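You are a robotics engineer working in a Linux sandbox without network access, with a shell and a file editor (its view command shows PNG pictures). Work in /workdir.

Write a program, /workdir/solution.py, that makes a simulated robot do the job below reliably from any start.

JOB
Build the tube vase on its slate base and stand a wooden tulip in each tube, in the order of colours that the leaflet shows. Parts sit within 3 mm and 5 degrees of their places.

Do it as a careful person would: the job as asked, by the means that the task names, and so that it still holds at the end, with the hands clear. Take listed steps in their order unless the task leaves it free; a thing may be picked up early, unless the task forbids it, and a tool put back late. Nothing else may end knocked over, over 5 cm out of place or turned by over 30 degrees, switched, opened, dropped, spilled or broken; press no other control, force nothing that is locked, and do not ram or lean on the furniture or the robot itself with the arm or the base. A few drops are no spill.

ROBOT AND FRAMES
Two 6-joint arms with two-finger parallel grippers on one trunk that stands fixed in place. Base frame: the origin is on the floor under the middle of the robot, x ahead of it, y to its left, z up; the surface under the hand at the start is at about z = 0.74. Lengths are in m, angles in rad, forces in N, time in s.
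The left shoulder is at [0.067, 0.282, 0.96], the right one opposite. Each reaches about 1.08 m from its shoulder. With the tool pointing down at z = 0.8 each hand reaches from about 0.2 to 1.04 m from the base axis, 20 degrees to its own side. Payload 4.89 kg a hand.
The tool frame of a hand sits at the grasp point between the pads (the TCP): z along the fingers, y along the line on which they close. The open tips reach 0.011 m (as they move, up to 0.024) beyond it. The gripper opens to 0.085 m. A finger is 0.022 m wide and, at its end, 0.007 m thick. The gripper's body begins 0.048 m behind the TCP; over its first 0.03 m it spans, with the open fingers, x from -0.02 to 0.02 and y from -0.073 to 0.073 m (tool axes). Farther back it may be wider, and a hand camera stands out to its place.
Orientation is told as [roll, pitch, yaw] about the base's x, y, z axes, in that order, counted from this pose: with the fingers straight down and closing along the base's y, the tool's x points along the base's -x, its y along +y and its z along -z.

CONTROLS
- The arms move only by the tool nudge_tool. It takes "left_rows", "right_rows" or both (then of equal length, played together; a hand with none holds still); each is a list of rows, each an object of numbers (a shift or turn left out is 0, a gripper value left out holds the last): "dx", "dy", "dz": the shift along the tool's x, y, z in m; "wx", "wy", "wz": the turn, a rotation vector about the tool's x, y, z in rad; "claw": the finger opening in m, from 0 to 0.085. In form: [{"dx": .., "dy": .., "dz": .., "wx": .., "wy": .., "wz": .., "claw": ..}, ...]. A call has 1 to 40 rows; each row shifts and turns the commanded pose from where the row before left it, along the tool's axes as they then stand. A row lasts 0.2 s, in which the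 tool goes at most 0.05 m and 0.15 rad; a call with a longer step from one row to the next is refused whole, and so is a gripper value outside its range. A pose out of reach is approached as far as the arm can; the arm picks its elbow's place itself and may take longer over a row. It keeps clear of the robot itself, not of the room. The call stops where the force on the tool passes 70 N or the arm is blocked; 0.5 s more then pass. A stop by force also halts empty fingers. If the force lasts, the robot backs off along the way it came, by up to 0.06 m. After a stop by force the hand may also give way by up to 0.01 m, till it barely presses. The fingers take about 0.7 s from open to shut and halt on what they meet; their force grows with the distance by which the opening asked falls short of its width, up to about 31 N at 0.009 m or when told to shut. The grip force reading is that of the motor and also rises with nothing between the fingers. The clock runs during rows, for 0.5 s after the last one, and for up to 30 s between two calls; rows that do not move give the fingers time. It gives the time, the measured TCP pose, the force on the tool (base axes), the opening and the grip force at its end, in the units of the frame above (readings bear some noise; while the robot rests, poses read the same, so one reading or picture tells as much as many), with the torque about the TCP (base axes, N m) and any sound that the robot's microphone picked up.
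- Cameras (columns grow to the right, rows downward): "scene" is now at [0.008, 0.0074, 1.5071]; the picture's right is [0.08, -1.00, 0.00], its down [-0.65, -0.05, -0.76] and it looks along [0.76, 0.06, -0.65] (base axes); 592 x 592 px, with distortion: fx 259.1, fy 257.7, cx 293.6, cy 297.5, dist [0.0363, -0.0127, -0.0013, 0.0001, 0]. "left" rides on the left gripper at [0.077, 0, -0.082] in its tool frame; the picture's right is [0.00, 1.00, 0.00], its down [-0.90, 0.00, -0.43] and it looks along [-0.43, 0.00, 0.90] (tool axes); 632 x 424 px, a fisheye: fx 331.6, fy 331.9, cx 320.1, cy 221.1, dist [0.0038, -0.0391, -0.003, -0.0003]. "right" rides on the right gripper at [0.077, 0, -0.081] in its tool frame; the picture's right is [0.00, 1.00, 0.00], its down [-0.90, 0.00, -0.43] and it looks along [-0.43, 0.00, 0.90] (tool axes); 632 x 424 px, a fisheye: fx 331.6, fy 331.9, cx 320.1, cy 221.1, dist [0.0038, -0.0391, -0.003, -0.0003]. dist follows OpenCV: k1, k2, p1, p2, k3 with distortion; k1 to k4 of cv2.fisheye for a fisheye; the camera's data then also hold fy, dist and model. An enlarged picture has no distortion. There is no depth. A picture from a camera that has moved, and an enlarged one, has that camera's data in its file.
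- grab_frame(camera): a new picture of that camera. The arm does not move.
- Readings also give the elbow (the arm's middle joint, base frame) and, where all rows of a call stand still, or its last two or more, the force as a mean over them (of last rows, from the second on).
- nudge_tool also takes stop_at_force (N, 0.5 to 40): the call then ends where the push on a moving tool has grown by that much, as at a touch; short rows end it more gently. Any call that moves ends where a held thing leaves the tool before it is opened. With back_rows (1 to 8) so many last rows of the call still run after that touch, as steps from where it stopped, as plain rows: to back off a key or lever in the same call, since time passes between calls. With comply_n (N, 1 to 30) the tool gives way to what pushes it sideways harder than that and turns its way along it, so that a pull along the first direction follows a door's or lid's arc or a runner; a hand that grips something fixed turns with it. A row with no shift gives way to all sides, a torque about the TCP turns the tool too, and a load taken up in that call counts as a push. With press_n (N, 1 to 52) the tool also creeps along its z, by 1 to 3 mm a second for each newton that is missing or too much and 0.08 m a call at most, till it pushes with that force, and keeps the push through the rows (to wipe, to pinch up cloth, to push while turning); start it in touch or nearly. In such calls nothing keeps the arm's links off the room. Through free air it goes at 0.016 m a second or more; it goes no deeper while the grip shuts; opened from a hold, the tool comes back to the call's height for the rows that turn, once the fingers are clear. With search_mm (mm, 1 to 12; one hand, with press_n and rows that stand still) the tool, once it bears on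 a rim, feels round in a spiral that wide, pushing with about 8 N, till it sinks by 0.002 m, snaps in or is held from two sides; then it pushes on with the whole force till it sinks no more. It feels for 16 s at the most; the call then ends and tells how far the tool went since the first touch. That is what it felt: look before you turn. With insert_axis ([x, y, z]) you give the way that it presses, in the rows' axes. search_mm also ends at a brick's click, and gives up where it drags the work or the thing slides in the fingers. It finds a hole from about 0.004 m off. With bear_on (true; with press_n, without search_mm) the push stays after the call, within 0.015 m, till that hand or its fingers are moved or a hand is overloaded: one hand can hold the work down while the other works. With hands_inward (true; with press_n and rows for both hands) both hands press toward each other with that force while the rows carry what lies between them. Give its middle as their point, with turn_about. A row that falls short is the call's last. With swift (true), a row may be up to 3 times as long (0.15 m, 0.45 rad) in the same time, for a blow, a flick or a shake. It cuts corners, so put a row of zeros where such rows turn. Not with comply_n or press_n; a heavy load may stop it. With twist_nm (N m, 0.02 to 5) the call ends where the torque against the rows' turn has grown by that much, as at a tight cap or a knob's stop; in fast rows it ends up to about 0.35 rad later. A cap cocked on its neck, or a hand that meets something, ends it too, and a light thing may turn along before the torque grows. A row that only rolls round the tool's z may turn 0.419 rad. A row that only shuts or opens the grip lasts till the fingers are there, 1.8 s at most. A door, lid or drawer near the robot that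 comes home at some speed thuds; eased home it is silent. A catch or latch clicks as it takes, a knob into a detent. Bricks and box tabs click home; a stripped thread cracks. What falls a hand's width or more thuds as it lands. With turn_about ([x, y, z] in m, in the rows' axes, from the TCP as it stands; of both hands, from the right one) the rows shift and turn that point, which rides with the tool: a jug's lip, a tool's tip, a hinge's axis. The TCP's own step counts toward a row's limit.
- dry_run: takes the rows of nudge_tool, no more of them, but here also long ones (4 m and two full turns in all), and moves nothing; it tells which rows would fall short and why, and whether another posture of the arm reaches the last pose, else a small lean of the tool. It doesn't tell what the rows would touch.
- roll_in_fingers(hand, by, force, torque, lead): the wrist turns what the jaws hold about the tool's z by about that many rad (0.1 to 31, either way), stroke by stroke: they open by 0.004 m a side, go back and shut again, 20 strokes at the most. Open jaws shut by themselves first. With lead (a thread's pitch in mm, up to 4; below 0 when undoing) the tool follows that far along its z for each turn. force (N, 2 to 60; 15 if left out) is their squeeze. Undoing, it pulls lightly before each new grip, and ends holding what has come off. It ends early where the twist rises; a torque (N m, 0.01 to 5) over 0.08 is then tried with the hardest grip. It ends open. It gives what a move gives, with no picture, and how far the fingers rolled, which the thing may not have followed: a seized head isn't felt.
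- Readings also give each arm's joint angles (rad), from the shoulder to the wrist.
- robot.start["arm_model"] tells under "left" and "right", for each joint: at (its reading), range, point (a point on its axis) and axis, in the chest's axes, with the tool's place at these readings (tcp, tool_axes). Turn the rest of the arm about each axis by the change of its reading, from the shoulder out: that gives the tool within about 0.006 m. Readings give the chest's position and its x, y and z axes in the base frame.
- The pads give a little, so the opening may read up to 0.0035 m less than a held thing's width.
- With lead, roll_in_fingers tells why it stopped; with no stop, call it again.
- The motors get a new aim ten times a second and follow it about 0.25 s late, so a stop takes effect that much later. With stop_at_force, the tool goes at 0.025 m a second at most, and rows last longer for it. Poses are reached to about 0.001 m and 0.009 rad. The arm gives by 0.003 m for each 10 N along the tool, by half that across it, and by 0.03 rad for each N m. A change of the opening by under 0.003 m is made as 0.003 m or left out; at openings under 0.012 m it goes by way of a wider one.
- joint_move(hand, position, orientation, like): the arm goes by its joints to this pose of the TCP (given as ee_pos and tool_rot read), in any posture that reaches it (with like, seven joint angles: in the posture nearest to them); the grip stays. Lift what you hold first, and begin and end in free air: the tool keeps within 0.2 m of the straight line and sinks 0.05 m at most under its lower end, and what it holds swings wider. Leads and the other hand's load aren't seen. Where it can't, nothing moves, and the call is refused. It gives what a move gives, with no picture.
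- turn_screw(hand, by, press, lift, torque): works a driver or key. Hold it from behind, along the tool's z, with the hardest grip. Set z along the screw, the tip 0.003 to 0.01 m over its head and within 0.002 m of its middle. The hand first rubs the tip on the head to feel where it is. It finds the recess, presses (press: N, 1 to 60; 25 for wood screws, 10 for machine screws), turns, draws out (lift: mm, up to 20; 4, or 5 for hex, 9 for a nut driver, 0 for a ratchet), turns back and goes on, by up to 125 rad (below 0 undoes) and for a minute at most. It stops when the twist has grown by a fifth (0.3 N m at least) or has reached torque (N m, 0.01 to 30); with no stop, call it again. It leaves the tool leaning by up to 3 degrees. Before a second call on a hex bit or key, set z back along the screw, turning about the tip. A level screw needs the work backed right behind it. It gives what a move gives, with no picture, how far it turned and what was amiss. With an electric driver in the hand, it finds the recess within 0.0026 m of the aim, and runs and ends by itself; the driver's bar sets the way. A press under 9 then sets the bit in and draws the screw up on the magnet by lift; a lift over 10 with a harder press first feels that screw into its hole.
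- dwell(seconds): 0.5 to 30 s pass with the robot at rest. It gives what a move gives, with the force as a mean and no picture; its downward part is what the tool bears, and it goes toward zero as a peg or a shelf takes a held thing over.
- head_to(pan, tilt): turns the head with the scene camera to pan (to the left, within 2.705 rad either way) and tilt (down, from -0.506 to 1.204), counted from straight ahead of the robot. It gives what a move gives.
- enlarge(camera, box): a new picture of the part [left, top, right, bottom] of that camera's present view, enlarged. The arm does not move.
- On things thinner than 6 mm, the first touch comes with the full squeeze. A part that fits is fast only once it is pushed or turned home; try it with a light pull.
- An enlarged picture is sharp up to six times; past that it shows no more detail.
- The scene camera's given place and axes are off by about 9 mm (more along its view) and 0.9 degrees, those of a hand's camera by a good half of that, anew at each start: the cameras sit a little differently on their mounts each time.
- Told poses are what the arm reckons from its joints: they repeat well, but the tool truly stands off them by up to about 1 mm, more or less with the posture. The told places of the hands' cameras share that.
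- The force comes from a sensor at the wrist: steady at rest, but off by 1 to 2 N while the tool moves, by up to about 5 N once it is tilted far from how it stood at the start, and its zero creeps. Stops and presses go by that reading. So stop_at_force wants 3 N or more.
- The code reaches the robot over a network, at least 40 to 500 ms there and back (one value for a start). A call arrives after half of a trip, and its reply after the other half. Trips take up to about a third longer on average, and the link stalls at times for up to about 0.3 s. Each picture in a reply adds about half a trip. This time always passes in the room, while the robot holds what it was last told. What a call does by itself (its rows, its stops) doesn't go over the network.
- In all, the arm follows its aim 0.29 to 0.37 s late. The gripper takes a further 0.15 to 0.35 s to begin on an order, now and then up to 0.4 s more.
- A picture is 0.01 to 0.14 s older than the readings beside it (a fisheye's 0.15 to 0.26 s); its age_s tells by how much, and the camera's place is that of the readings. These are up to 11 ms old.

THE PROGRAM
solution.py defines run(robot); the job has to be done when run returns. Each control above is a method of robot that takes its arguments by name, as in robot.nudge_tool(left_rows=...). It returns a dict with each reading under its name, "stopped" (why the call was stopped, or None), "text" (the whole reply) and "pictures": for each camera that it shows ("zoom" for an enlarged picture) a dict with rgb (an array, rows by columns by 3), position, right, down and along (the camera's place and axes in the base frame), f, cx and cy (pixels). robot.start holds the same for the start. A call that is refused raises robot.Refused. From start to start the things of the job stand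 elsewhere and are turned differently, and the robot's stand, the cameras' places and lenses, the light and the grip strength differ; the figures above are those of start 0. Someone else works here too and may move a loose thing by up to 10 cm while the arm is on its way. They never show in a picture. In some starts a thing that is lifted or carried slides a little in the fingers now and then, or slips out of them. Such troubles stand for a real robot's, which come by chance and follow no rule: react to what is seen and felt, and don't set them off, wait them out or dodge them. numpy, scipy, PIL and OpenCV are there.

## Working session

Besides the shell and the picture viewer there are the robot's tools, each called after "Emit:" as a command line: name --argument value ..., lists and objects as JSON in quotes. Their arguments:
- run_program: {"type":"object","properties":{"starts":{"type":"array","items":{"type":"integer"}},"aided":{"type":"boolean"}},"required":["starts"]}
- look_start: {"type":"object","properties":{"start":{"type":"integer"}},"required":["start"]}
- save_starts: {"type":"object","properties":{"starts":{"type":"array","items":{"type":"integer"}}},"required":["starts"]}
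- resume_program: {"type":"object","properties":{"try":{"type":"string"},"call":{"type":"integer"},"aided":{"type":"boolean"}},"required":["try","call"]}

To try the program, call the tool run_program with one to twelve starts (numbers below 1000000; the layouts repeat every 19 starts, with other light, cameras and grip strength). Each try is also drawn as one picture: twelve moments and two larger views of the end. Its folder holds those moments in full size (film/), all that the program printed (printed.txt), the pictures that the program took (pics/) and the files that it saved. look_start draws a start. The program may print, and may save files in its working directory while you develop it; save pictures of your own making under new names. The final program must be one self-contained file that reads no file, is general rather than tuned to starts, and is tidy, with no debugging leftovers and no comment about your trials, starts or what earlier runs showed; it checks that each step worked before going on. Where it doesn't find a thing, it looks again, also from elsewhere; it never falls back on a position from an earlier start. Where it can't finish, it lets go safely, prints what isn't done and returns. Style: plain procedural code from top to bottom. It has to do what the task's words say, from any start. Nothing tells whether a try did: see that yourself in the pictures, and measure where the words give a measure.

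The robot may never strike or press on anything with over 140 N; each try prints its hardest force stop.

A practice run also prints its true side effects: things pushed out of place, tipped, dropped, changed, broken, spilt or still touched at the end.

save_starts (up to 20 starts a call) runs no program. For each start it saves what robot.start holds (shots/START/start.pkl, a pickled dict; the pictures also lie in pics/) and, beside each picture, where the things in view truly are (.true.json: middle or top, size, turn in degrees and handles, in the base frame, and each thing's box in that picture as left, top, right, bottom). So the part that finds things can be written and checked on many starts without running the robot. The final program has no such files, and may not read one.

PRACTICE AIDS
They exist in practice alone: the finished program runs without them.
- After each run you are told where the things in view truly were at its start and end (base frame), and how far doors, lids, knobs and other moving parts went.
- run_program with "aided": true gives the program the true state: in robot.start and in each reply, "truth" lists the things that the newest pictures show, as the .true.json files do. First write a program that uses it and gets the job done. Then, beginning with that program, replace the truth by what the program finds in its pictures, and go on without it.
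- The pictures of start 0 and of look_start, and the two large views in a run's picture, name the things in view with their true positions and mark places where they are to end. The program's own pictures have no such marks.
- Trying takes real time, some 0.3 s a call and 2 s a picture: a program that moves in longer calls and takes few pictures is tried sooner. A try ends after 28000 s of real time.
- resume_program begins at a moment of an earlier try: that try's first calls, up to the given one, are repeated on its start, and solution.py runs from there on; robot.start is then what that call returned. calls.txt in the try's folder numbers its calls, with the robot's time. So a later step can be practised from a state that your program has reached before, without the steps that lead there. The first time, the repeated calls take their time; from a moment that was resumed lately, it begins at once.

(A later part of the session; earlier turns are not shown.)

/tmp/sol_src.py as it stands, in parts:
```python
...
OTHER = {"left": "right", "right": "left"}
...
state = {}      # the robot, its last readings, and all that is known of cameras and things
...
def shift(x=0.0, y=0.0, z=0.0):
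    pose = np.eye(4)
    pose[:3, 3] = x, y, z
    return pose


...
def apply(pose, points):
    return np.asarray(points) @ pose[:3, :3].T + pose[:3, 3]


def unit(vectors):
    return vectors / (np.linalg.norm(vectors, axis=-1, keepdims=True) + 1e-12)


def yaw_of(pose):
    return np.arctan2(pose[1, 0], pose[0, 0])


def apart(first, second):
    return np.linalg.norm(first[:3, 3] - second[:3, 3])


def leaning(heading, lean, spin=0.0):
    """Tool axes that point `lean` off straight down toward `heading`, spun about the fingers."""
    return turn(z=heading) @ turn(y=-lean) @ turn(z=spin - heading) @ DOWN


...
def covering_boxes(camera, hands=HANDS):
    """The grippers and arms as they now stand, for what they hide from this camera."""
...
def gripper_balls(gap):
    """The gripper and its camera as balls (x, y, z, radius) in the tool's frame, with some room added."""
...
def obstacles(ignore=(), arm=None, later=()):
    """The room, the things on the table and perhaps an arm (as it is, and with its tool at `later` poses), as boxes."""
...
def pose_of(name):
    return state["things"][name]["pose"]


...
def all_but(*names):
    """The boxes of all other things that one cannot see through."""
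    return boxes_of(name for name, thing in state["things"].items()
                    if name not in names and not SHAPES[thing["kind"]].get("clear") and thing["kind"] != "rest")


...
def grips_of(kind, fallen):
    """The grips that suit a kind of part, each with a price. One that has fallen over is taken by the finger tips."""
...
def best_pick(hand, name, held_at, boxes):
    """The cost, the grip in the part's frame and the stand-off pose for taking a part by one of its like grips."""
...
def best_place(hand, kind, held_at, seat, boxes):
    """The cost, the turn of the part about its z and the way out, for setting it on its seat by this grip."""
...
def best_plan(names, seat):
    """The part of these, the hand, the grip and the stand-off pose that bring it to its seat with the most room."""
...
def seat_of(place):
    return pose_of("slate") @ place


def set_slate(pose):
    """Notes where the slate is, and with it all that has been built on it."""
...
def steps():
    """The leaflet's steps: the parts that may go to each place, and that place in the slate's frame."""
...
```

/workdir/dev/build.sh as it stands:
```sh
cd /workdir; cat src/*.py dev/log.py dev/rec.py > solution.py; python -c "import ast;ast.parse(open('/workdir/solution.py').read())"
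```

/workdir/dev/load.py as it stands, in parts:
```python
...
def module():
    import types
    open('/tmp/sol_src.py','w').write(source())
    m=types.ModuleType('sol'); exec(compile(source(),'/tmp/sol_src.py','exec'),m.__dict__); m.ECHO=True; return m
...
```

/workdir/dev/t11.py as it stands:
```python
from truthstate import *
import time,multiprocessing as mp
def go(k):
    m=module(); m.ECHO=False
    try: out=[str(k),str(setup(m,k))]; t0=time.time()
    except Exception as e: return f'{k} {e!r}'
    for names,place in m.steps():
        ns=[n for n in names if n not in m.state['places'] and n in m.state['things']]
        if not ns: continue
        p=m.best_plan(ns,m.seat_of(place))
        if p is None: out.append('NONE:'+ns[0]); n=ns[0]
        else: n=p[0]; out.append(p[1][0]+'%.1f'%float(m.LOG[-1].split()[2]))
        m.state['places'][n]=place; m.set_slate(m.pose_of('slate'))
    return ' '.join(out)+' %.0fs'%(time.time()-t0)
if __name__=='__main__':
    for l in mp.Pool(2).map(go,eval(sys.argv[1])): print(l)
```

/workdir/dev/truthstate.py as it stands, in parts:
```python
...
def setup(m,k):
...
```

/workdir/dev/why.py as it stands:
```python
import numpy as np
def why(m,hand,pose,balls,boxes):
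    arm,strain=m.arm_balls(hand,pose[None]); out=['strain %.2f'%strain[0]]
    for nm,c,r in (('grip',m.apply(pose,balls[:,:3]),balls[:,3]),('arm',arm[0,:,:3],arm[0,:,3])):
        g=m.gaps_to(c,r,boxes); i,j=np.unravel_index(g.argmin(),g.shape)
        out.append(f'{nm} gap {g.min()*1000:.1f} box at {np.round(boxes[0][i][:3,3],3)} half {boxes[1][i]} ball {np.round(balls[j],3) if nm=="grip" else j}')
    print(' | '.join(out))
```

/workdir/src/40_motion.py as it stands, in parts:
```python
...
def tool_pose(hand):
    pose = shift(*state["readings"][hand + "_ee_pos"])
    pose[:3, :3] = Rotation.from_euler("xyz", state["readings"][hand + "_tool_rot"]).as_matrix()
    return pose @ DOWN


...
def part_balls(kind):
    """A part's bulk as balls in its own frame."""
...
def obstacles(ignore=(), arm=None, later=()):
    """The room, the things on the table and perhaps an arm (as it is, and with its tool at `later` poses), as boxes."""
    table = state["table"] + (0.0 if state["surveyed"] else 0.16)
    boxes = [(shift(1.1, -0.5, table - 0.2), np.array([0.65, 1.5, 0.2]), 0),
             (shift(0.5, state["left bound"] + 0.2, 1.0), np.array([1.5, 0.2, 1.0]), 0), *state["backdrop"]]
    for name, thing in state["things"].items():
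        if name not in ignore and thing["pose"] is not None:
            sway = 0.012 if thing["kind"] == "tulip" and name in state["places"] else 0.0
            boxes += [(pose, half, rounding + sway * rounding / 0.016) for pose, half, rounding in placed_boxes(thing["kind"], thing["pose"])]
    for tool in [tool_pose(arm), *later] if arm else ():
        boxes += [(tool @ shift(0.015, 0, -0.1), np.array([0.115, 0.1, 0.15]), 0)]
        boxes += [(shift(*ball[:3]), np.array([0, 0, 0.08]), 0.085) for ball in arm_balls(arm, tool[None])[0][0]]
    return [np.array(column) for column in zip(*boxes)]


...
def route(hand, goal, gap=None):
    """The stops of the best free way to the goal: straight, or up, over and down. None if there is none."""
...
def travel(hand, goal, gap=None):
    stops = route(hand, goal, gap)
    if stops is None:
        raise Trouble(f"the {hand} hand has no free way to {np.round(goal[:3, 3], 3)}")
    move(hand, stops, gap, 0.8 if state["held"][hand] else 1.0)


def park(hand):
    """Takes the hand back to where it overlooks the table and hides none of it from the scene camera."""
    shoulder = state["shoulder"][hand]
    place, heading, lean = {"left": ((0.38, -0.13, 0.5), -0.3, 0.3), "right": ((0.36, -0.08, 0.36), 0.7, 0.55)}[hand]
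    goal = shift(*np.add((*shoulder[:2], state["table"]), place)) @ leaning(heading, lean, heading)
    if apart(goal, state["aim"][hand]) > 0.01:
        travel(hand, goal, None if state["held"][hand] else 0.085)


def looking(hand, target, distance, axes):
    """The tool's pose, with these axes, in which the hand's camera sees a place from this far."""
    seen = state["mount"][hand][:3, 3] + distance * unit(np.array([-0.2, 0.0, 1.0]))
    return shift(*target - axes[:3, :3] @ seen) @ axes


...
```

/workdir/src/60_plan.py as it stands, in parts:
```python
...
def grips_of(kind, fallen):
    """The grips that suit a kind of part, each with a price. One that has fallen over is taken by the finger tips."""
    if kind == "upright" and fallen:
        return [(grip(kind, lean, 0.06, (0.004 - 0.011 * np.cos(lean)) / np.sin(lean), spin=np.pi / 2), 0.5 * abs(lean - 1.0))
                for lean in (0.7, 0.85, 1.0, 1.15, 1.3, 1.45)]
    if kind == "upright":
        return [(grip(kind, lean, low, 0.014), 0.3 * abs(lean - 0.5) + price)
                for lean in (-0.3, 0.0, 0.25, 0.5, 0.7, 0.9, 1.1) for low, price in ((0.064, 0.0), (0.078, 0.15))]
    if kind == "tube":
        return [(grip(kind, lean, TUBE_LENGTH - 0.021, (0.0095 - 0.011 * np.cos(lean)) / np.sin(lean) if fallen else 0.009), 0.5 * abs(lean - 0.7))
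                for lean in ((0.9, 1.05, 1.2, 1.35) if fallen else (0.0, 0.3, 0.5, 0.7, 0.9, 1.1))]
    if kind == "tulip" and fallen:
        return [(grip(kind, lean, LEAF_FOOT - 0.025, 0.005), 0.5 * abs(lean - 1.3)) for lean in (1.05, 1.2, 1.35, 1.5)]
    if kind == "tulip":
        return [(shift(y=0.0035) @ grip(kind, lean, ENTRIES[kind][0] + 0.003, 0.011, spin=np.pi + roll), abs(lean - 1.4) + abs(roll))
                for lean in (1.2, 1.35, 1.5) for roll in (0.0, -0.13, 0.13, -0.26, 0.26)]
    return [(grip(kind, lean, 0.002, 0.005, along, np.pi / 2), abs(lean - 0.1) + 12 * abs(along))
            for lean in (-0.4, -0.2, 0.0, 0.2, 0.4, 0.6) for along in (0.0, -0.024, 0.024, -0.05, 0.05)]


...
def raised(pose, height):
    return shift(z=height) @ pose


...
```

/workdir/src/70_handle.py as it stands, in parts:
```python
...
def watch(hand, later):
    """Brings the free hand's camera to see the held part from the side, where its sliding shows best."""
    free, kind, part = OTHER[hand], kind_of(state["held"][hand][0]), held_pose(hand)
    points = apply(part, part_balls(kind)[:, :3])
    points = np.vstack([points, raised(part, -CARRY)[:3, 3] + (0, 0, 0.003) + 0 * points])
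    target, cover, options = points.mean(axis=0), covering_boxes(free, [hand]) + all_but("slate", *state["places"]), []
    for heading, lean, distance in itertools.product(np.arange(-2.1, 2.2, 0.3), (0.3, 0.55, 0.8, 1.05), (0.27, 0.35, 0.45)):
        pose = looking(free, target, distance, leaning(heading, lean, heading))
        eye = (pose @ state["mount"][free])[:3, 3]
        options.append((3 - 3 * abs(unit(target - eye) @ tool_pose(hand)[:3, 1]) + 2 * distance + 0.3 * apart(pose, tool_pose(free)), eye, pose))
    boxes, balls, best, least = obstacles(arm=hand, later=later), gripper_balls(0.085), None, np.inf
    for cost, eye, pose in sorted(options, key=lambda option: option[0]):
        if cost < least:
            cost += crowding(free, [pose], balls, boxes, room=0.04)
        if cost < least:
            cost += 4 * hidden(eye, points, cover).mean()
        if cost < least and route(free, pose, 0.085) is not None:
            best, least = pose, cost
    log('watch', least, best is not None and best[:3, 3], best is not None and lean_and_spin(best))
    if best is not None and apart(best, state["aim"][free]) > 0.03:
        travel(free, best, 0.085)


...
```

```bash
cd /workdir; sed -i 's/sway = 0.012 if/sway = 0.005 if/' src/40_motion.py; cd dev; OMP_NUM_THREADS=1 python t11.py "range(19)" | cut -d' ' -f1,14- | tr '\n' ';'; echo; python t12.py "[0,1,6,9,13,15]"
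```

```text
0 l0.8 l1.0 l1.8 l1.4 l0.9 10s;1 l0.7 l1.0 l1.3 l1.3 l1.0 11s;2 l0.8 l1.0 l1.8 NONE:tulip 2 l1.0 12s;3 l0.9 l1.0 l1.8 l1.5 l0.9 10s;4 l0.8 l1.0 l1.8 l2.0 l0.9 11s;5 l0.8 l1.1 l1.8 l2.8 l0.9 11s;6 l0.8 l1.0 l1.8 l1.0 l1.0 10s;7 l0.8 l1.0 l1.8 l1.3 l0.9 9s;8 l0.7 l1.0 l1.4 l2.3 l1.0 11s;9 l0.7 l1.0 l1.4 l1.3 l1.0 10s;10 l0.8 l1.0 l1.8 l2.3 l1.0 11s;11 l0.9 l1.0 l1.8 l1.9 l1.0 11s;12 l0.8 l1.0 l1.8 NONE:tulip 2 l1.0 11s;13 l0.7 l1.0 l1.4 l2.2 l1.0 9s;14 l1.0 l1.0 l1.8 l2.1 l1.0 10s;15 l0.7 l1.0 l1.3 NONE:tulip 2 l1.0 11s;16 l0.8 l1.0 l1.8 l2.2 l1.0 10s;17 l0.7 l1.0 l1.3 l1.5 l1.0 13s;18 l0.7 l1.0 l1.7 l3.1 l1.0 10s;
0 r3.5/0.53 r1.8/0.84 l1.2/0.94 l1.3/0.94 r1.3/0.92 r1.2/0.93 r1.2/0.93 r1.3/0.93 r1.3/0.93 l1.5/0.78 l1.5/0.78 l1.5/0.77 l1.5/0.79 l1.1/0.90 0.0s
1 r4.6/0.36 r1.9/0.84 r1.2/0.95 r1.2/0.95 r1.2/0.93 r1.2/0.93 r1.2/0.93 r1.3/0.93 r1.3/0.93 l1.5/0.79 l1.4/0.88 l1.4/0.84 l1.4/0.84 l1.3/0.88 0.1s
6 r3.9/0.54 r1.9/0.84 r1.2/0.96 l1.2/0.96 r1.2/0.93 r1.3/0.93 r1.3/0.92 r1.3/0.93 r1.3/0.93 l1.7/0.91 l1.5/0.78 l1.6/0.76 l1.4/0.83 l1.1/0.89 0.0sTraceback (most recent call last):
  File "/workdir/dev/t12.py", line 13, in <module>
    m.park(m.OTHER[hand]); m.travel(hand,so); put(hand,m.raised(m.pose_of(n)@held_at,m.CARRY),m.width_of(kind,held_at))
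    ~~~~~~^^^^^^^^^^^^^^^
  File "/tmp/sol_src.py", line 698, in park
    travel(hand, goal, None if state["held"][hand] else 0.085)
    ~~~~~~^^^^^^^^^^^^^^^^^^^^^^^^^^^^^^^^^^^^^^^^^^^^^^^^^^^^
  File "/tmp/sol_src.py", line 688, in travel
    raise Trouble(f"the {hand} hand has no free way to {np.round(goal[:3, 3], 3)}")
sol.Trouble: the right hand has no free way to [ 0.42 -0.5   1.1 ]
```

```bash
cd /workdir/dev; cat > d4.py <<'E'
from truthstate import *
from why import why
for k in (2,12,15):
  m=module(); m.ECHO=False; setup(m,k)
  for names,place in m.steps():
    ns=[n for n in names if n not in m.state['places']]
    p=m.best_plan(ns,m.seat_of(place)) if 'tulip' in ns[0] else ns
    if p is None:
        seat=m.seat_of(place); print(k,m.pose_of('slate')[:3,3],m.yaw_of(m.pose_of('slate')), m.apply(m.pose_of(ns[0]),(0,0,0.15)))
        G=m.grips_of('tulip',False)
        for held_at,price in (G[3],G[4],G[8],G[9],G[13],G[14]):
            print('%.2f %.2f'%(m.best_place('left','tulip',held_at,seat,m.obstacles(ns))[0], m.best_pick('left',ns[0],held_at,m.obstacles(ns))[0]),end=' ')
            why(m,'left',m.pose_of(ns[0])@held_at,m.gripper_balls(0.033),m.obstacles(ns))
        break
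    m.state['places'][p[0]]=place; m.set_slate(m.pose_of('slate'))
E
python d4.py | cut -c1-150
```

```text
2 [0.773 0.011 0.74 ] -0.03490658503988659 [0.75049612 0.21644504 0.7695    ]
0.82 inf strain 0.00 | grip gap -3.0 box at [0.773 0.011 0.866] half [0.021 0.154 0.006] ball [ 0.005 -0.054 -0.066  0.019] | arm gap 23.3 box at [ 1.
0.80 inf strain 0.00 | grip gap -26.5 box at [0.773 0.011 0.866] half [0.021 0.154 0.006] ball [ 0.     0.    -0.105  0.048] | arm gap 21.1 box at [ 1
0.89 inf strain 0.00 | grip gap -3.3 box at [0.773 0.011 0.866] half [0.021 0.154 0.006] ball [ 0.005 -0.054 -0.066  0.019] | arm gap 63.3 box at [ 1.
0.87 inf strain 0.00 | grip gap -27.1 box at [0.773 0.011 0.866] half [0.021 0.154 0.006] ball [ 0.     0.    -0.105  0.048] | arm gap 58.5 box at [0.
1.46 inf strain 0.00 | grip gap -3.4 box at [0.773 0.011 0.866] half [0.021 0.154 0.006] ball [-0.005 -0.054 -0.066  0.019] | arm gap 93.8 box at [0.5
1.35 inf strain 0.00 | grip gap -27.3 box at [0.773 0.011 0.866] half [0.021 0.154 0.006] ball [ 0.     0.    -0.105  0.048] | arm gap 51.6 box at [0.
12 [0.805 0.008 0.74 ] -0.05235987755982989 [0.7755 0.214  0.7695]
0.82 inf strain 0.00 | grip gap -3.4 box at [0.805 0.008 0.866] half [0.021 0.154 0.006] ball [ 0.005 -0.054 -0.066  0.019] | arm gap -2.7 box at [ 1.
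0.80 inf strain 0.00 | grip gap -26.9 box at [0.805 0.008 0.866] half [0.021 0.154 0.006] ball [ 0.     0.    -0.105  0.048] | arm gap -2.7 box at [ 1
0.89 inf strain 0.00 | grip gap -3.5 box at [0.805 0.008 0.866] half [0.021 0.154 0.006] ball [-0.005 -0.054 -0.066  0.019] | arm gap 37.1 box at [ 1.
0.87 inf strain 0.00 | grip gap -27.4 box at [0.805 0.008 0.866] half [0.021 0.154 0.006] ball [ 0.     0.    -0.105  0.048] | arm gap 37.1 box at [ 1
1.48 inf strain 0.00 | grip gap -2.2 box at [0.805 0.008 0.866] half [0.021 0.154 0.006] ball [-0.005 -0.054 -0.066  0.019] | arm gap 78.6 box at [ 1.
1.36 inf strain 0.00 | grip gap -25.5 box at [0.805 0.008 0.866] half [0.021 0.154 0.006] ball [ 0.     0.    -0.105  0.048] | arm gap 52.2 box at [0.
15 [0.772 0.116 0.74 ] -0.017453292519943295 [0.7485 0.314  0.7695]
0.82 inf strain 0.00 | grip gap -10.6 box at [0.772 0.116 0.866] half [0.021 0.154 0.006] ball [ 0.005 -0.054 -0.066  0.019] | arm gap 95.2 box at [1.
0.80 inf strain 0.00 | grip gap -34.8 box at [0.772 0.116 0.866] half [0.021 0.154 0.006] ball [ 0.     0.    -0.105  0.048] | arm gap 55.1 box at [0.
0.89 inf strain 0.00 | grip gap -10.8 box at [0.772 0.116 0.866] half [0.021 0.154 0.006] ball [ 0.005 -0.054 -0.066  0.019] | arm gap 108.5 box at [0
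0.87 inf strain 0.00 | grip gap -33.8 box at [0.772 0.116 0.866] half [0.021 0.154 0.006] ball [ 0.     0.    -0.105  0.048] | arm gap 49.7 box at [0.
1.42 inf strain 0.00 | grip gap -10.8 box at [0.772 0.116 0.866] half [0.021 0.154 0.006] ball [-0.005 -0.054 -0.066  0.019] | arm gap 108.4 box at [0
1.34 inf strain 0.00 | grip gap -32.7 box at [0.772 0.116 0.866] half [0.021 0.154 0.006] ball [ 0.     0.    -0.105  0.048] | arm gap 44.0 box at [0.
```

```bash
cd /workdir; python - <<'E'
def sub(f,a,b):
    s=open(f).read(); assert s.count(a)==1,(f,a,s.count(a)); s=s.replace(a,b); open(f,'w').write(s)
sub('src/60_plan.py','for roll in (0.0, -0.13, 0.13, -0.26, 0.26)]','for roll in (0.0, -0.13, 0.13, -0.26, 0.26, -0.4, 0.4, -0.52, 0.52)]')
sub('src/40_motion.py','''def looking(hand, target, distance, axes):
    """The tool's pose, with these axes, in which the hand's camera sees a place from this far."""
    seen = state["mount"][hand][:3, 3] + distance * unit(np.array([-0.2, 0.0, 1.0]))''','''def looking(hand, target, distance, axes, aside=0.0):
    """The tool's pose, with these axes, in which the hand's camera sees a place from this far, ahead or aside."""
    seen = state["mount"][hand][:3, 3] + distance * unit(np.array([-0.2, aside, 1.0]))''')
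sub('src/40_motion.py','''def park(hand):
    """Takes the hand back to where it overlooks the table and hides none of it from the scene camera."""
    shoulder = state["shoulder"][hand]
    place, heading, lean = {"left": ((0.38, -0.13, 0.5), -0.3, 0.3), "right": ((0.36, -0.08, 0.36), 0.7, 0.55)}[hand]
    goal = shift(*np.add((*shoulder[:2], state["table"]), place)) @ leaning(heading, lean, heading)
    if apart(goal, state["aim"][hand]) > 0.01:
        travel(hand, goal, None if state["held"][hand] else 0.085)
''','''def lookout(hand):
    """The pose in which a hand overlooks the table and hides none of it from the scene camera."""
    place, heading, lean = {"left": ((0.38, -0.13, 0.5), -0.3, 0.3), "right": ((0.36, -0.08, 0.36), 0.7, 0.55)}[hand]
    return shift(*np.add((*state["shoulder"][hand][:2], state["table"]), place)) @ leaning(heading, lean, heading)


def park(hand):
    """Takes the hand back to its lookout, after the other hand if that is in the way."""
    if apart(lookout(hand), state["aim"][hand]) > 0.01:
        for mover in (hand,) if route(hand, lookout(hand), 0.085) else (OTHER[hand], hand):
            travel(mover, lookout(mover), None if state["held"][mover] else 0.085)
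''')
f='src/70_handle.py'
s=open(f).read()
a=s.index('    points = apply(part, part_balls(kind)[:, :3])'); b=s.index('    boxes, balls, best, least')
s=s[:a]+'''    points = apply(part, part_balls(kind)[:, :3])
    points = np.vstack([points, np.tile(raised(part, -0.04)[:3, 3], (len(points) // 2, 1))])
    target, cover, options = points.mean(axis=0), covering_boxes(free, [hand]) + all_but("slate", *state["places"]), []
    for heading, lean, spin in itertools.product(np.arange(-2.1, 2.2, 0.3), (0.15, 0.4, 0.7, 1.0), (0.0, 1.0)):
        for distance, aside in itertools.product((0.26, 0.33, 0.43), (0.0, -0.7, 0.7)):
            pose = looking(free, target, distance, leaning(heading, lean, spin * heading), aside)
            eye = (pose @ state["mount"][free])[:3, 3]
            slant = 1 - abs(unit(target - eye) @ tool_pose(hand)[:3, 1])
            options.append((3 * slant + 2 * distance + 0.2 * abs(aside) + 0.5 * apart(pose, tool_pose(free)), eye, pose))
'''+s[b:]
open(f,'w').write(s)
E
cd dev; OMP_NUM_THREADS=1 python t11.py "range(19)" | cut -d' ' -f1,14- | tr '\n' ';'; echo; python t12.py "[0,1,6,9,13,15]"
```

```text
0 l0.8 l1.0 l1.8 l1.4 l0.9 13s;1 l0.7 l1.0 l1.3 l1.3 l1.0 13s;2 l0.8 l1.0 l1.8 l2.6 l1.0 14s;3 l0.9 l1.0 l1.8 l1.5 l0.9 13s;4 l0.8 l1.0 l1.8 l2.0 l0.9 14s;5 l0.8 l1.1 l1.8 l2.6 l0.9 13s;6 l0.8 l1.0 l1.8 l1.0 l1.0 12s;7 l0.8 l1.0 l1.8 l1.3 l0.9 11s;8 l0.7 l1.0 l1.4 l2.3 l1.0 14s;9 l0.7 l1.0 l1.4 l1.3 l1.0 13s;10 l0.8 l1.0 l1.8 l2.3 l1.0 13s;11 l0.9 l1.0 l1.8 l1.9 l1.0 13s;12 l0.8 l1.0 l1.8 l2.6 l1.0 13s;13 l0.7 l1.0 l1.4 l2.2 l1.0 11s;14 l1.0 l1.0 l1.8 l2.1 l1.0 12s;15 l0.7 l1.0 l1.3 l3.1 l1.0 14s;16 l0.8 l1.0 l1.8 l2.2 l1.0 13s;17 l0.7 l1.0 l1.3 l1.5 l1.0 15s;18 l0.7 l1.0 l1.7 l2.6 l1.0 13s;
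0 r2.8/0.67 r1.7/0.94 l1.5/0.93 l1.4/0.93 r1.4/0.88 r1.4/0.94 r1.4/0.94 r1.4/0.94 r1.3/0.84 l1.3/0.85 l1.2/0.89 l1.2/0.89 l1.4/0.90 l1.2/0.92 0.2s
1 r2.9/0.63 r1.9/0.92 r1.4/0.95 r1.3/0.93 r1.4/0.89 r1.4/0.94 r1.4/0.94 r1.4/0.94 r1.5/0.95 l1.2/0.89 l1.1/0.94 l1.2/0.96 l1.3/0.89 l1.3/0.95 0.2s
6 r2.6/0.72 r1.9/0.94 r1.4/0.91 l1.5/0.94 r1.4/0.89 r1.4/0.89 r1.4/0.96 r1.4/0.96 r1.5/0.89 l1.3/0.87 l1.2/0.89 l1.3/0.88 l1.3/0.86 l1.2/0.92 0.2s
9 l1.7/0.92 r1.8/0.94 l1.6/0.94 l1.5/0.94 r1.3/0.96 r1.4/0.89 r1.4/0.89 r1.4/0.85 r1.4/0.89 l1.3/0.88 l1.2/0.96 l1.3/0.94 l1.4/0.88 l1.4/0.91 0.2s
13 l1.7/0.93 r1.8/0.94 l1.6/0.94 l1.6/0.94 l1.6/0.89 r1.4/0.96 r1.4/0.89 r1.4/0.89 r1.4/0.89 l1.3/0.87 l1.2/0.95 l1.3/0.88 l1.3/0.89 l1.4/0.91 0.3s
15 l1.7/0.94 r1.7/0.94 l1.6/0.94 l1.6/0.94 r1.4/0.89 r1.4/0.89 r1.4/0.89 r1.4/0.89 r1.4/0.89 l1.3/0.87 l1.2/0.96 l1.3/0.89 l1.4/0.88 l1.4/0.91 0.3s
```

```bash
cd /workdir && sh dev/build.sh
```

```text
(no output)
```

Emit:
run_program --starts '[0,39,40,41,47,53]' --aided true

```text
start 0: the program ran to its end; ended at 1170 s after 673 calls; force stops 0; side effects: none; picture: runs/012_start0/film.png
truly, at the start (base frame, m): slate base middle [0.812, -0.001, 0.752], turned -85.0 degrees; oak upright middle [0.733, -0.255, 0.822], turned -90.0 degrees; oak upright middle [0.733, -0.335, 0.822], turned -90.0 degrees; wide rail middle [0.582, -0.011, 0.746], turned -79.0 degrees; narrow rail middle [0.69, -0.01, 0.746], turned -91.0 degrees; glass tube middle [0.928, -0.416, 0.809], turned 147.0 degrees; wooden tulip middle [0.706, 0.317, 0.77], turned -89.0 degrees; glass tube middle [0.567, -0.292, 0.809], turned -15.0 degrees; wooden tulip middle [0.708, 0.217, 0.77], turned -89.0 degrees; glass tube middle [0.964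, -0.171, 0.809], turned 4.0 degrees; wooden tulip middle [0.704, 0.417, 0.77], turned -89.0 degrees; glass tube middle [1.011, -0.11, 0.809], turned 21.0 degrees; wooden tulip middle [0.707, 0.267, 0.77], turned -89.0 degrees; glass tube middle [0.909, -0.313, 0.809], turned 136.0 degrees; wooden tulip middle [0.705, 0.367, 0.77], turned -89.0 degrees; tulip rest middle [0.704, 0.318, 0.756], turned -89.0 degrees
truly, at the end (base frame, m): slate base middle [0.812, -0.001, 0.752], turned -85.0 degrees; oak upright middle [0.825, -0.134, 0.814], turned -85.0 degrees; oak upright middle [0.799, 0.132, 0.814], turned -85.0 degrees; wide rail middle [0.812, -0.001, 0.806], turned -84.0 degrees; narrow rail middle [0.812, -0.001, 0.866], turned -85.0 degrees; glass tube middle [0.803, 0.094, 0.827], turned -164.0 degrees; wooden tulip middle [0.806, 0.098, 0.886], turned -53.0 degrees; glass tube middle [0.817, -0.049, 0.827], turned 79.0 degrees; wooden tulip middle [0.813, 0.049, 0.886], turned -16.0 degrees; glass tube middle [0.808, 0.047, 0.827], turned 35.0 degrees; wooden tulip middle [0.808, 0.0, 0.886], turned -91.0 degrees; glass tube middle [0.812, -0.001, 0.827], turned 58.0 degrees; wooden tulip middle [1.055, -0.127, 0.752], turned 61.0 degrees; glass tube middle [0.846, -0.295, 0.779], turned -126.0 degrees; wooden tulip middle [0.811, -0.094, 0.881], turned 2.0 degrees; dipping dish middle [0.676, -0.516, 0.756], turned 180.0 degrees
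the right hand was stopped: stopped in row 5 (right hand): the held thing left the tool; the commanded pose is now the measured one
the tulip 4 does not go down to its seat

start 39: the program ran to its end; ended at 968 s after 582 calls; force stops 0; side effects: none; picture: runs/012_start39/film.png
truly, at the start (base frame, m): slate base middle [0.806, -0.016, 0.752], turned -99.0 degrees; oak upright middle [0.733, -0.255, 0.822], turned -90.0 degrees; oak upright middle [0.733, -0.335, 0.822], turned -90.0 degrees; wide rail middle [0.579, 0.0, 0.746], turned -88.0 degrees; narrow rail middle [0.655, -0.006, 0.746], turned -89.0 degrees; glass tube middle [0.953, -0.1, 0.809], turned -40.0 degrees; wooden tulip middle [0.747, 0.308, 0.77], turned -94.0 degrees; glass tube middle [0.61, -0.234, 0.809], turned -118.0 degrees; wooden tulip middle [0.739, 0.208, 0.77], turned -94.0 degrees; glass tube middle [0.94, -0.399, 0.809], turned -97.0 degrees; wooden tulip middle [0.754, 0.407, 0.77], turned -94.0 degrees; glass tube middle [0.569, -0.285, 0.809], turned -63.0 degrees; wooden tulip middle [0.743, 0.258, 0.77], turned -94.0 degrees; glass tube middle [0.878, -0.364, 0.809], turned -58.0 degrees; wooden tulip middle [0.75, 0.358, 0.77], turned -94.0 degrees; tulip rest middle [0.744, 0.309, 0.756], turned -94.0 degrees
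truly, at the end (base frame, m): slate base middle [0.806, -0.016, 0.752], turned -99.0 degrees; oak upright middle [0.785, -0.149, 0.814], turned -99.0 degrees; oak upright middle [0.828, 0.116, 0.814], turned -99.0 degrees; wide rail middle [0.806, -0.016, 0.806], turned -99.0 degrees; narrow rail middle [0.806, -0.016, 0.866], turned -99.0 degrees; glass tube middle [0.798, -0.063, 0.827], turned 11.0 degrees; wooden tulip middle [0.816, 0.077, 0.886], turned -112.0 degrees; glass tube middle [0.806, -0.016, 0.827], turned -54.0 degrees; wooden tulip middle [0.816, 0.034, 0.886], turned -83.0 degrees; glass tube middle [0.821, 0.078, 0.827], turned -42.0 degrees; wooden tulip middle [0.971, -0.183, 0.75], turned 45.0 degrees; glass tube middle [0.569, -0.285, 0.809], turned -63.0 degrees; wooden tulip middle [0.738, 0.005, 0.859], turned -129.0 degrees; glass tube middle [0.814, 0.031, 0.827], turned -8.0 degrees; wooden tulip middle [0.785, -0.102, 0.881], turned -80.0 degrees; dipping dish middle [0.676, -0.516, 0.756], turned 180.0 degrees
the fingers are 15 mm apart, and the tulip 4 is 10 mm across
the tulip 3 does not go down to its seat
the fingers are 15 mm apart, and the tulip 1 is 11 mm across

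start 40: the program ran to its end; ended at 1113 s after 622 calls; force stops 0; side effects: none; picture: runs/012_start40/film.png
truly, at the start (base frame, m): slate base middle [0.773, 0.011, 0.752], turned -92.0 degrees; oak upright middle [0.723, -0.248, 0.822], turned -87.0 degrees; oak upright middle [0.726, -0.328, 0.822], turned -87.0 degrees; wide rail middle [0.567, -0.069, 0.746], turned -80.0 degrees; narrow rail middle [0.668, -0.002, 0.746], turned -89.0 degrees; glass tube middle [0.653, -0.309, 0.809], turned -15.0 degrees; wooden tulip middle [0.723, 0.316, 0.77], turned -89.0 degrees; glass tube middle [0.925, -0.05, 0.809], turned 76.0 degrees; wooden tulip middle [0.725, 0.216, 0.77], turned -89.0 degrees; glass tube middle [0.835, -0.194, 0.809], turned -58.0 degrees; wooden tulip middle [0.722, 0.416, 0.77], turned -89.0 degrees; glass tube middle [0.582, -0.278, 0.809], turned 120.0 degrees; wooden tulip middle [0.724, 0.266, 0.77], turned -89.0 degrees; glass tube middle [0.879, -0.247, 0.809], turned -127.0 degrees; wooden tulip middle [0.723, 0.366, 0.77], turned -89.0 degrees; tube block middle [0.757, -0.307, 0.756], turned -87.0 degrees
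truly, at the end (base frame, m): slate base middle [0.773, 0.011, 0.752], turned -92.0 degrees; oak upright middle [0.769, -0.123, 0.814], turned -92.0 degrees; oak upright middle [0.778, 0.145, 0.814], turned -92.0 degrees; wide rail middle [0.774, 0.012, 0.806], turned -92.0 degrees; narrow rail middle [0.774, 0.012, 0.866], turned -92.0 degrees; glass tube middle [0.773, 0.012, 0.827], turned 60.0 degrees; wooden tulip middle [0.774, 0.103, 0.886], turned -42.0 degrees; glass tube middle [0.77, -0.085, 0.827], turned 118.0 degrees; wooden tulip middle [0.78, 0.058, 0.886], turned -20.0 degrees; glass tube middle [0.776, 0.107, 0.827], turned -2.0 degrees; wooden tulip middle [0.775, 0.015, 0.886], turned -148.0 degrees; glass tube middle [0.772, -0.036, 0.827], turned 88.0 degrees; wooden tulip middle [0.777, -0.035, 0.886], turned -21.0 degrees; glass tube middle [0.775, 0.06, 0.827], turned -85.0 degrees; wooden tulip middle [0.775, -0.082, 0.886], turned -23.0 degrees; dipping dish middle [0.676, -0.516, 0.756], turned 180.0 degrees

start 41: the program ran to its end; ended at 982 s after 580 calls; force stops 0; side effects: none; picture: runs/012_start41/film.png
truly, at the start (base frame, m): slate base middle [0.788, -0.017, 0.752], turned -85.0 degrees; oak upright middle [0.728, -0.266, 0.822], turned -91.0 degrees; oak upright middle [0.726, -0.346, 0.822], turned -91.0 degrees; wide rail middle [0.558, -0.104, 0.746], turned 92.0 degrees; narrow rail middle [0.681, -0.034, 0.746], turned -88.0 degrees; glass tube middle [0.933, -0.082, 0.809], turned -27.0 degrees; wooden tulip middle [0.72, 0.306, 0.77], turned -87.0 degrees; glass tube middle [0.903, -0.285, 0.809], turned -123.0 degrees; wooden tulip middle [0.726, 0.206, 0.77], turned -87.0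 degrees; glass tube middle [0.633, -0.253, 0.809], turned -132.0 degrees; wooden tulip middle [0.715, 0.406, 0.77], turned -87.0 degrees; glass tube middle [0.613, -0.306, 0.809], turned 97.0 degrees; wooden tulip middle [0.723, 0.256, 0.77], turned -87.0 degrees; glass tube middle [0.893, -0.438, 0.809], turned -54.0 degrees; wooden tulip middle [0.717, 0.356, 0.77], turned -87.0 degrees; tube block middle [0.758, -0.327, 0.756], turned -91.0 degrees
truly, at the end (base frame, m): slate base middle [0.788, -0.017, 0.752], turned -85.0 degrees; oak upright middle [0.799, -0.151, 0.814], turned -85.0 degrees; oak upright middle [0.776, 0.116, 0.814], turned -85.0 degrees; wide rail middle [0.788, -0.017, 0.806], turned 95.0 degrees; narrow rail middle [0.788, -0.017, 0.866], turned -85.0 degrees; glass tube middle [0.795, -0.113, 0.827], turned 22.0 degrees; wooden tulip middle [0.782, 0.074, 0.886], turned -50.0 degrees; glass tube middle [0.784, 0.03, 0.827], turned -88.0 degrees; wooden tulip middle [0.789, 0.031, 0.886], turned -13.0 degrees; glass tube middle [0.787, -0.017, 0.827], turned -145.0 degrees; wooden tulip middle [0.788, -0.014, 0.886], turned -109.0 degrees; glass tube middle [0.792, -0.065, 0.827], turned 177.0 degrees; wooden tulip middle [0.797, -0.067, 0.886], turned -22.0 degrees; glass tube middle [0.779, 0.079, 0.827], turned 11.0 degrees; wooden tulip middle [0.8, -0.115, 0.886], turned -6.0 degrees; dipping dish middle [0.676, -0.516, 0.756], turned 180.0 degrees

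start 47: the program ran to its end; ended at 141 s after 76 calls; force stops 0; side effects: none; picture: runs/012_start47/film.png
truly, at the start (base frame, m): slate base middle [0.832, 0.08, 0.752], turned -93.0 degrees; oak upright middle [0.756, -0.184, 0.822], turned -89.0 degrees; oak upright middle [0.758, -0.264, 0.822], turned -89.0 degrees; wide rail middle [0.658, 0.061, 0.746], turned -90.0 degrees; narrow rail middle [0.732, 0.091, 0.746], turned -90.0 degrees; glass tube middle [0.587, 0.055, 0.809], turned 139.0 degrees; wooden tulip middle [0.808, 0.413, 0.77], turned -88.0 degrees; glass tube middle [0.921, 0.031, 0.809], turned -6.0 degrees; wooden tulip middle [0.812, 0.314, 0.77], turned -88.0 degrees; glass tube middle [0.632, -0.212, 0.809], turned -112.0 degrees; wooden tulip middle [0.804, 0.513, 0.77], turned -88.0 degrees; glass tube middle [0.952, -0.098, 0.809], turned -120.0 degrees; wooden tulip middle [0.81, 0.364, 0.77], turned -88.0 degrees; glass tube middle [1.012, -0.107, 0.809], turned -52.0 degrees; wooden tulip middle [0.806, 0.463, 0.77], turned -88.0 degrees; tube block middle [0.79, -0.243, 0.756], turned -89.0 degrees
truly, at the end (base frame, m): slate base middle [0.832, 0.08, 0.752], turned -93.0 degrees; oak upright middle [0.756, -0.184, 0.822], turned -89.0 degrees; oak upright middle [0.758, -0.264, 0.822], turned -89.0 degrees; wide rail middle [0.658, 0.061, 0.746], turned -90.0 degrees; narrow rail middle [0.732, 0.091, 0.746], turned -90.0 degrees; glass tube middle [0.587, 0.055, 0.809], turned 139.0 degrees; wooden tulip middle [0.808, 0.413, 0.77], turned -88.0 degrees; glass tube middle [0.921, 0.031, 0.809], turned -6.0 degrees; wooden tulip middle [0.812, 0.314, 0.77], turned -88.0 degrees; glass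 tube middle [0.632, -0.212, 0.809], turned -112.0 degrees; wooden tulip middle [0.804, 0.513, 0.77], turned -88.0 degrees; glass tube middle [0.952, -0.098, 0.809], turned -120.0 degrees; wooden tulip middle [0.81, 0.364, 0.77], turned -88.0 degrees; glass tube middle [1.012, -0.107, 0.809], turned -52.0 degrees; wooden tulip middle [0.806, 0.463, 0.77], turned -88.0 degrees
the first upright is no longer where it was
CRASH TypeError: cannot unpack non-iterable NoneType object

start 53: the program ran to its end; ended at 81 s after 35 calls; force stops 0; side effects: none; picture: runs/012_start53/film.png
truly, at the start (base frame, m): slate base middle [0.772, 0.116, 0.752], turned -91.0 degrees; oak upright middle [0.699, -0.187, 0.822], turned -88.0 degrees; oak upright middle [0.702, -0.267, 0.822], turned -88.0 degrees; wide rail middle [0.572, 0.098, 0.746], turned -83.0 degrees; narrow rail middle [0.678, 0.092, 0.746], turned -93.0 degrees; glass tube middle [1.009, 0.031, 0.809], turned -107.0 degrees; wooden tulip middle [0.723, 0.414, 0.77], turned -90.0 degrees; glass tube middle [0.951, -0.268, 0.809], turned 119.0 degrees; wooden tulip middle [0.723, 0.314, 0.77], turned -90.0 degrees; glass tube middle [0.888, -0.106, 0.809], turned 72.0 degrees; wooden tulip middle [0.723, 0.514, 0.77], turned -90.0 degrees; glass tube middle [0.542, -0.088, 0.809], turned 87.0 degrees; wooden tulip middle [0.723, 0.364, 0.77], turned -90.0 degrees; glass tube middle [0.569, -0.145, 0.809], turned 48.0 degrees; wooden tulip middle [0.723, 0.464, 0.77], turned -90.0 degrees; tulip rest middle [0.72, 0.415, 0.756], turned -90.0 degrees
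truly, at the end (base frame, m): slate base middle [0.772, 0.116, 0.752], turned -91.0 degrees; oak upright middle [0.699, -0.187, 0.822], turned -88.0 degrees; oak upright middle [0.702, -0.267, 0.822], turned -88.0 degrees; wide rail middle [0.572, 0.098, 0.746], turned -83.0 degrees; narrow rail middle [0.678, 0.092, 0.746], turned -93.0 degrees; glass tube middle [1.009, 0.031, 0.809], turned -107.0 degrees; wooden tulip middle [0.723, 0.414, 0.77], turned -90.0 degrees; glass tube middle [0.951, -0.268, 0.809], turned 119.0 degrees; wooden tulip middle [0.723, 0.314, 0.77], turned -90.0 degrees; glass tube middle [0.888, -0.106, 0.809], turned 72.0 degrees; wooden tulip middle [0.723, 0.514, 0.77], turned -90.0 degrees; glass tube middle [0.542, -0.088, 0.809], turned 87.0 degrees; wooden tulip middle [0.723, 0.364, 0.77], turned -90.0 degrees; glass tube middle [0.569, -0.145, 0.809], turned 48.0 degrees; wooden tulip middle [0.723, 0.464, 0.77], turned -90.0 degrees; dipping dish middle [0.67, -0.504, 0.756], turned 180.0 degrees
CRASH <run_path>.Trouble: the left camera's pictures do not agree with each other
```

```bash
cd /workdir; ls; ls runs | tail -20; wc -l src/*.py dev/*.py | tail -40
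```

```text
dev
mont.py
pics
runs
shots
solution.py
src
start0
v
006_start36
007_start21
007_start30
007_start32
008_start0
008_start21
009_start0
009_start21
010_start0
010_start21
011_start38
011_start39
011_start41
011_start44
012_start0
012_start39
012_start40
012_start41
012_start47
012_start53
   129 src/50_survey.py
   136 src/55_finders.py
    77 src/58_stock.py
   140 src/60_plan.py
   254 src/70_handle.py
    61 src/80_run.py
    60 dev/base0.py
    21 dev/cal1.py
    14 dev/d1.py
    24 dev/d2.py
    22 dev/d3.py
    15 dev/d4.py
    51 dev/ef.py
    38 dev/load.py
    39 dev/log.py
    25 dev/m1.py
    17 dev/m2.py
    25 dev/m3.py
    24 dev/m4.py
     5 dev/m5.py
    11 dev/meas1.py
    34 dev/rec.py
    11 dev/sheet.py
     9 dev/show.py
     8 dev/show2.py
    14 dev/t1.py
    14 dev/t10.py
    16 dev/t11.py
    22 dev/t12.py
    39 dev/t2.py
     6 dev/t3.py
    11 dev/t4.py
    10 dev/t5.py
    16 dev/t6.py
    28 dev/t7.py
    18 dev/t8.py
    15 dev/t9.py
    21 dev/truthstate.py
     7 dev/why.py
  2211 total
```

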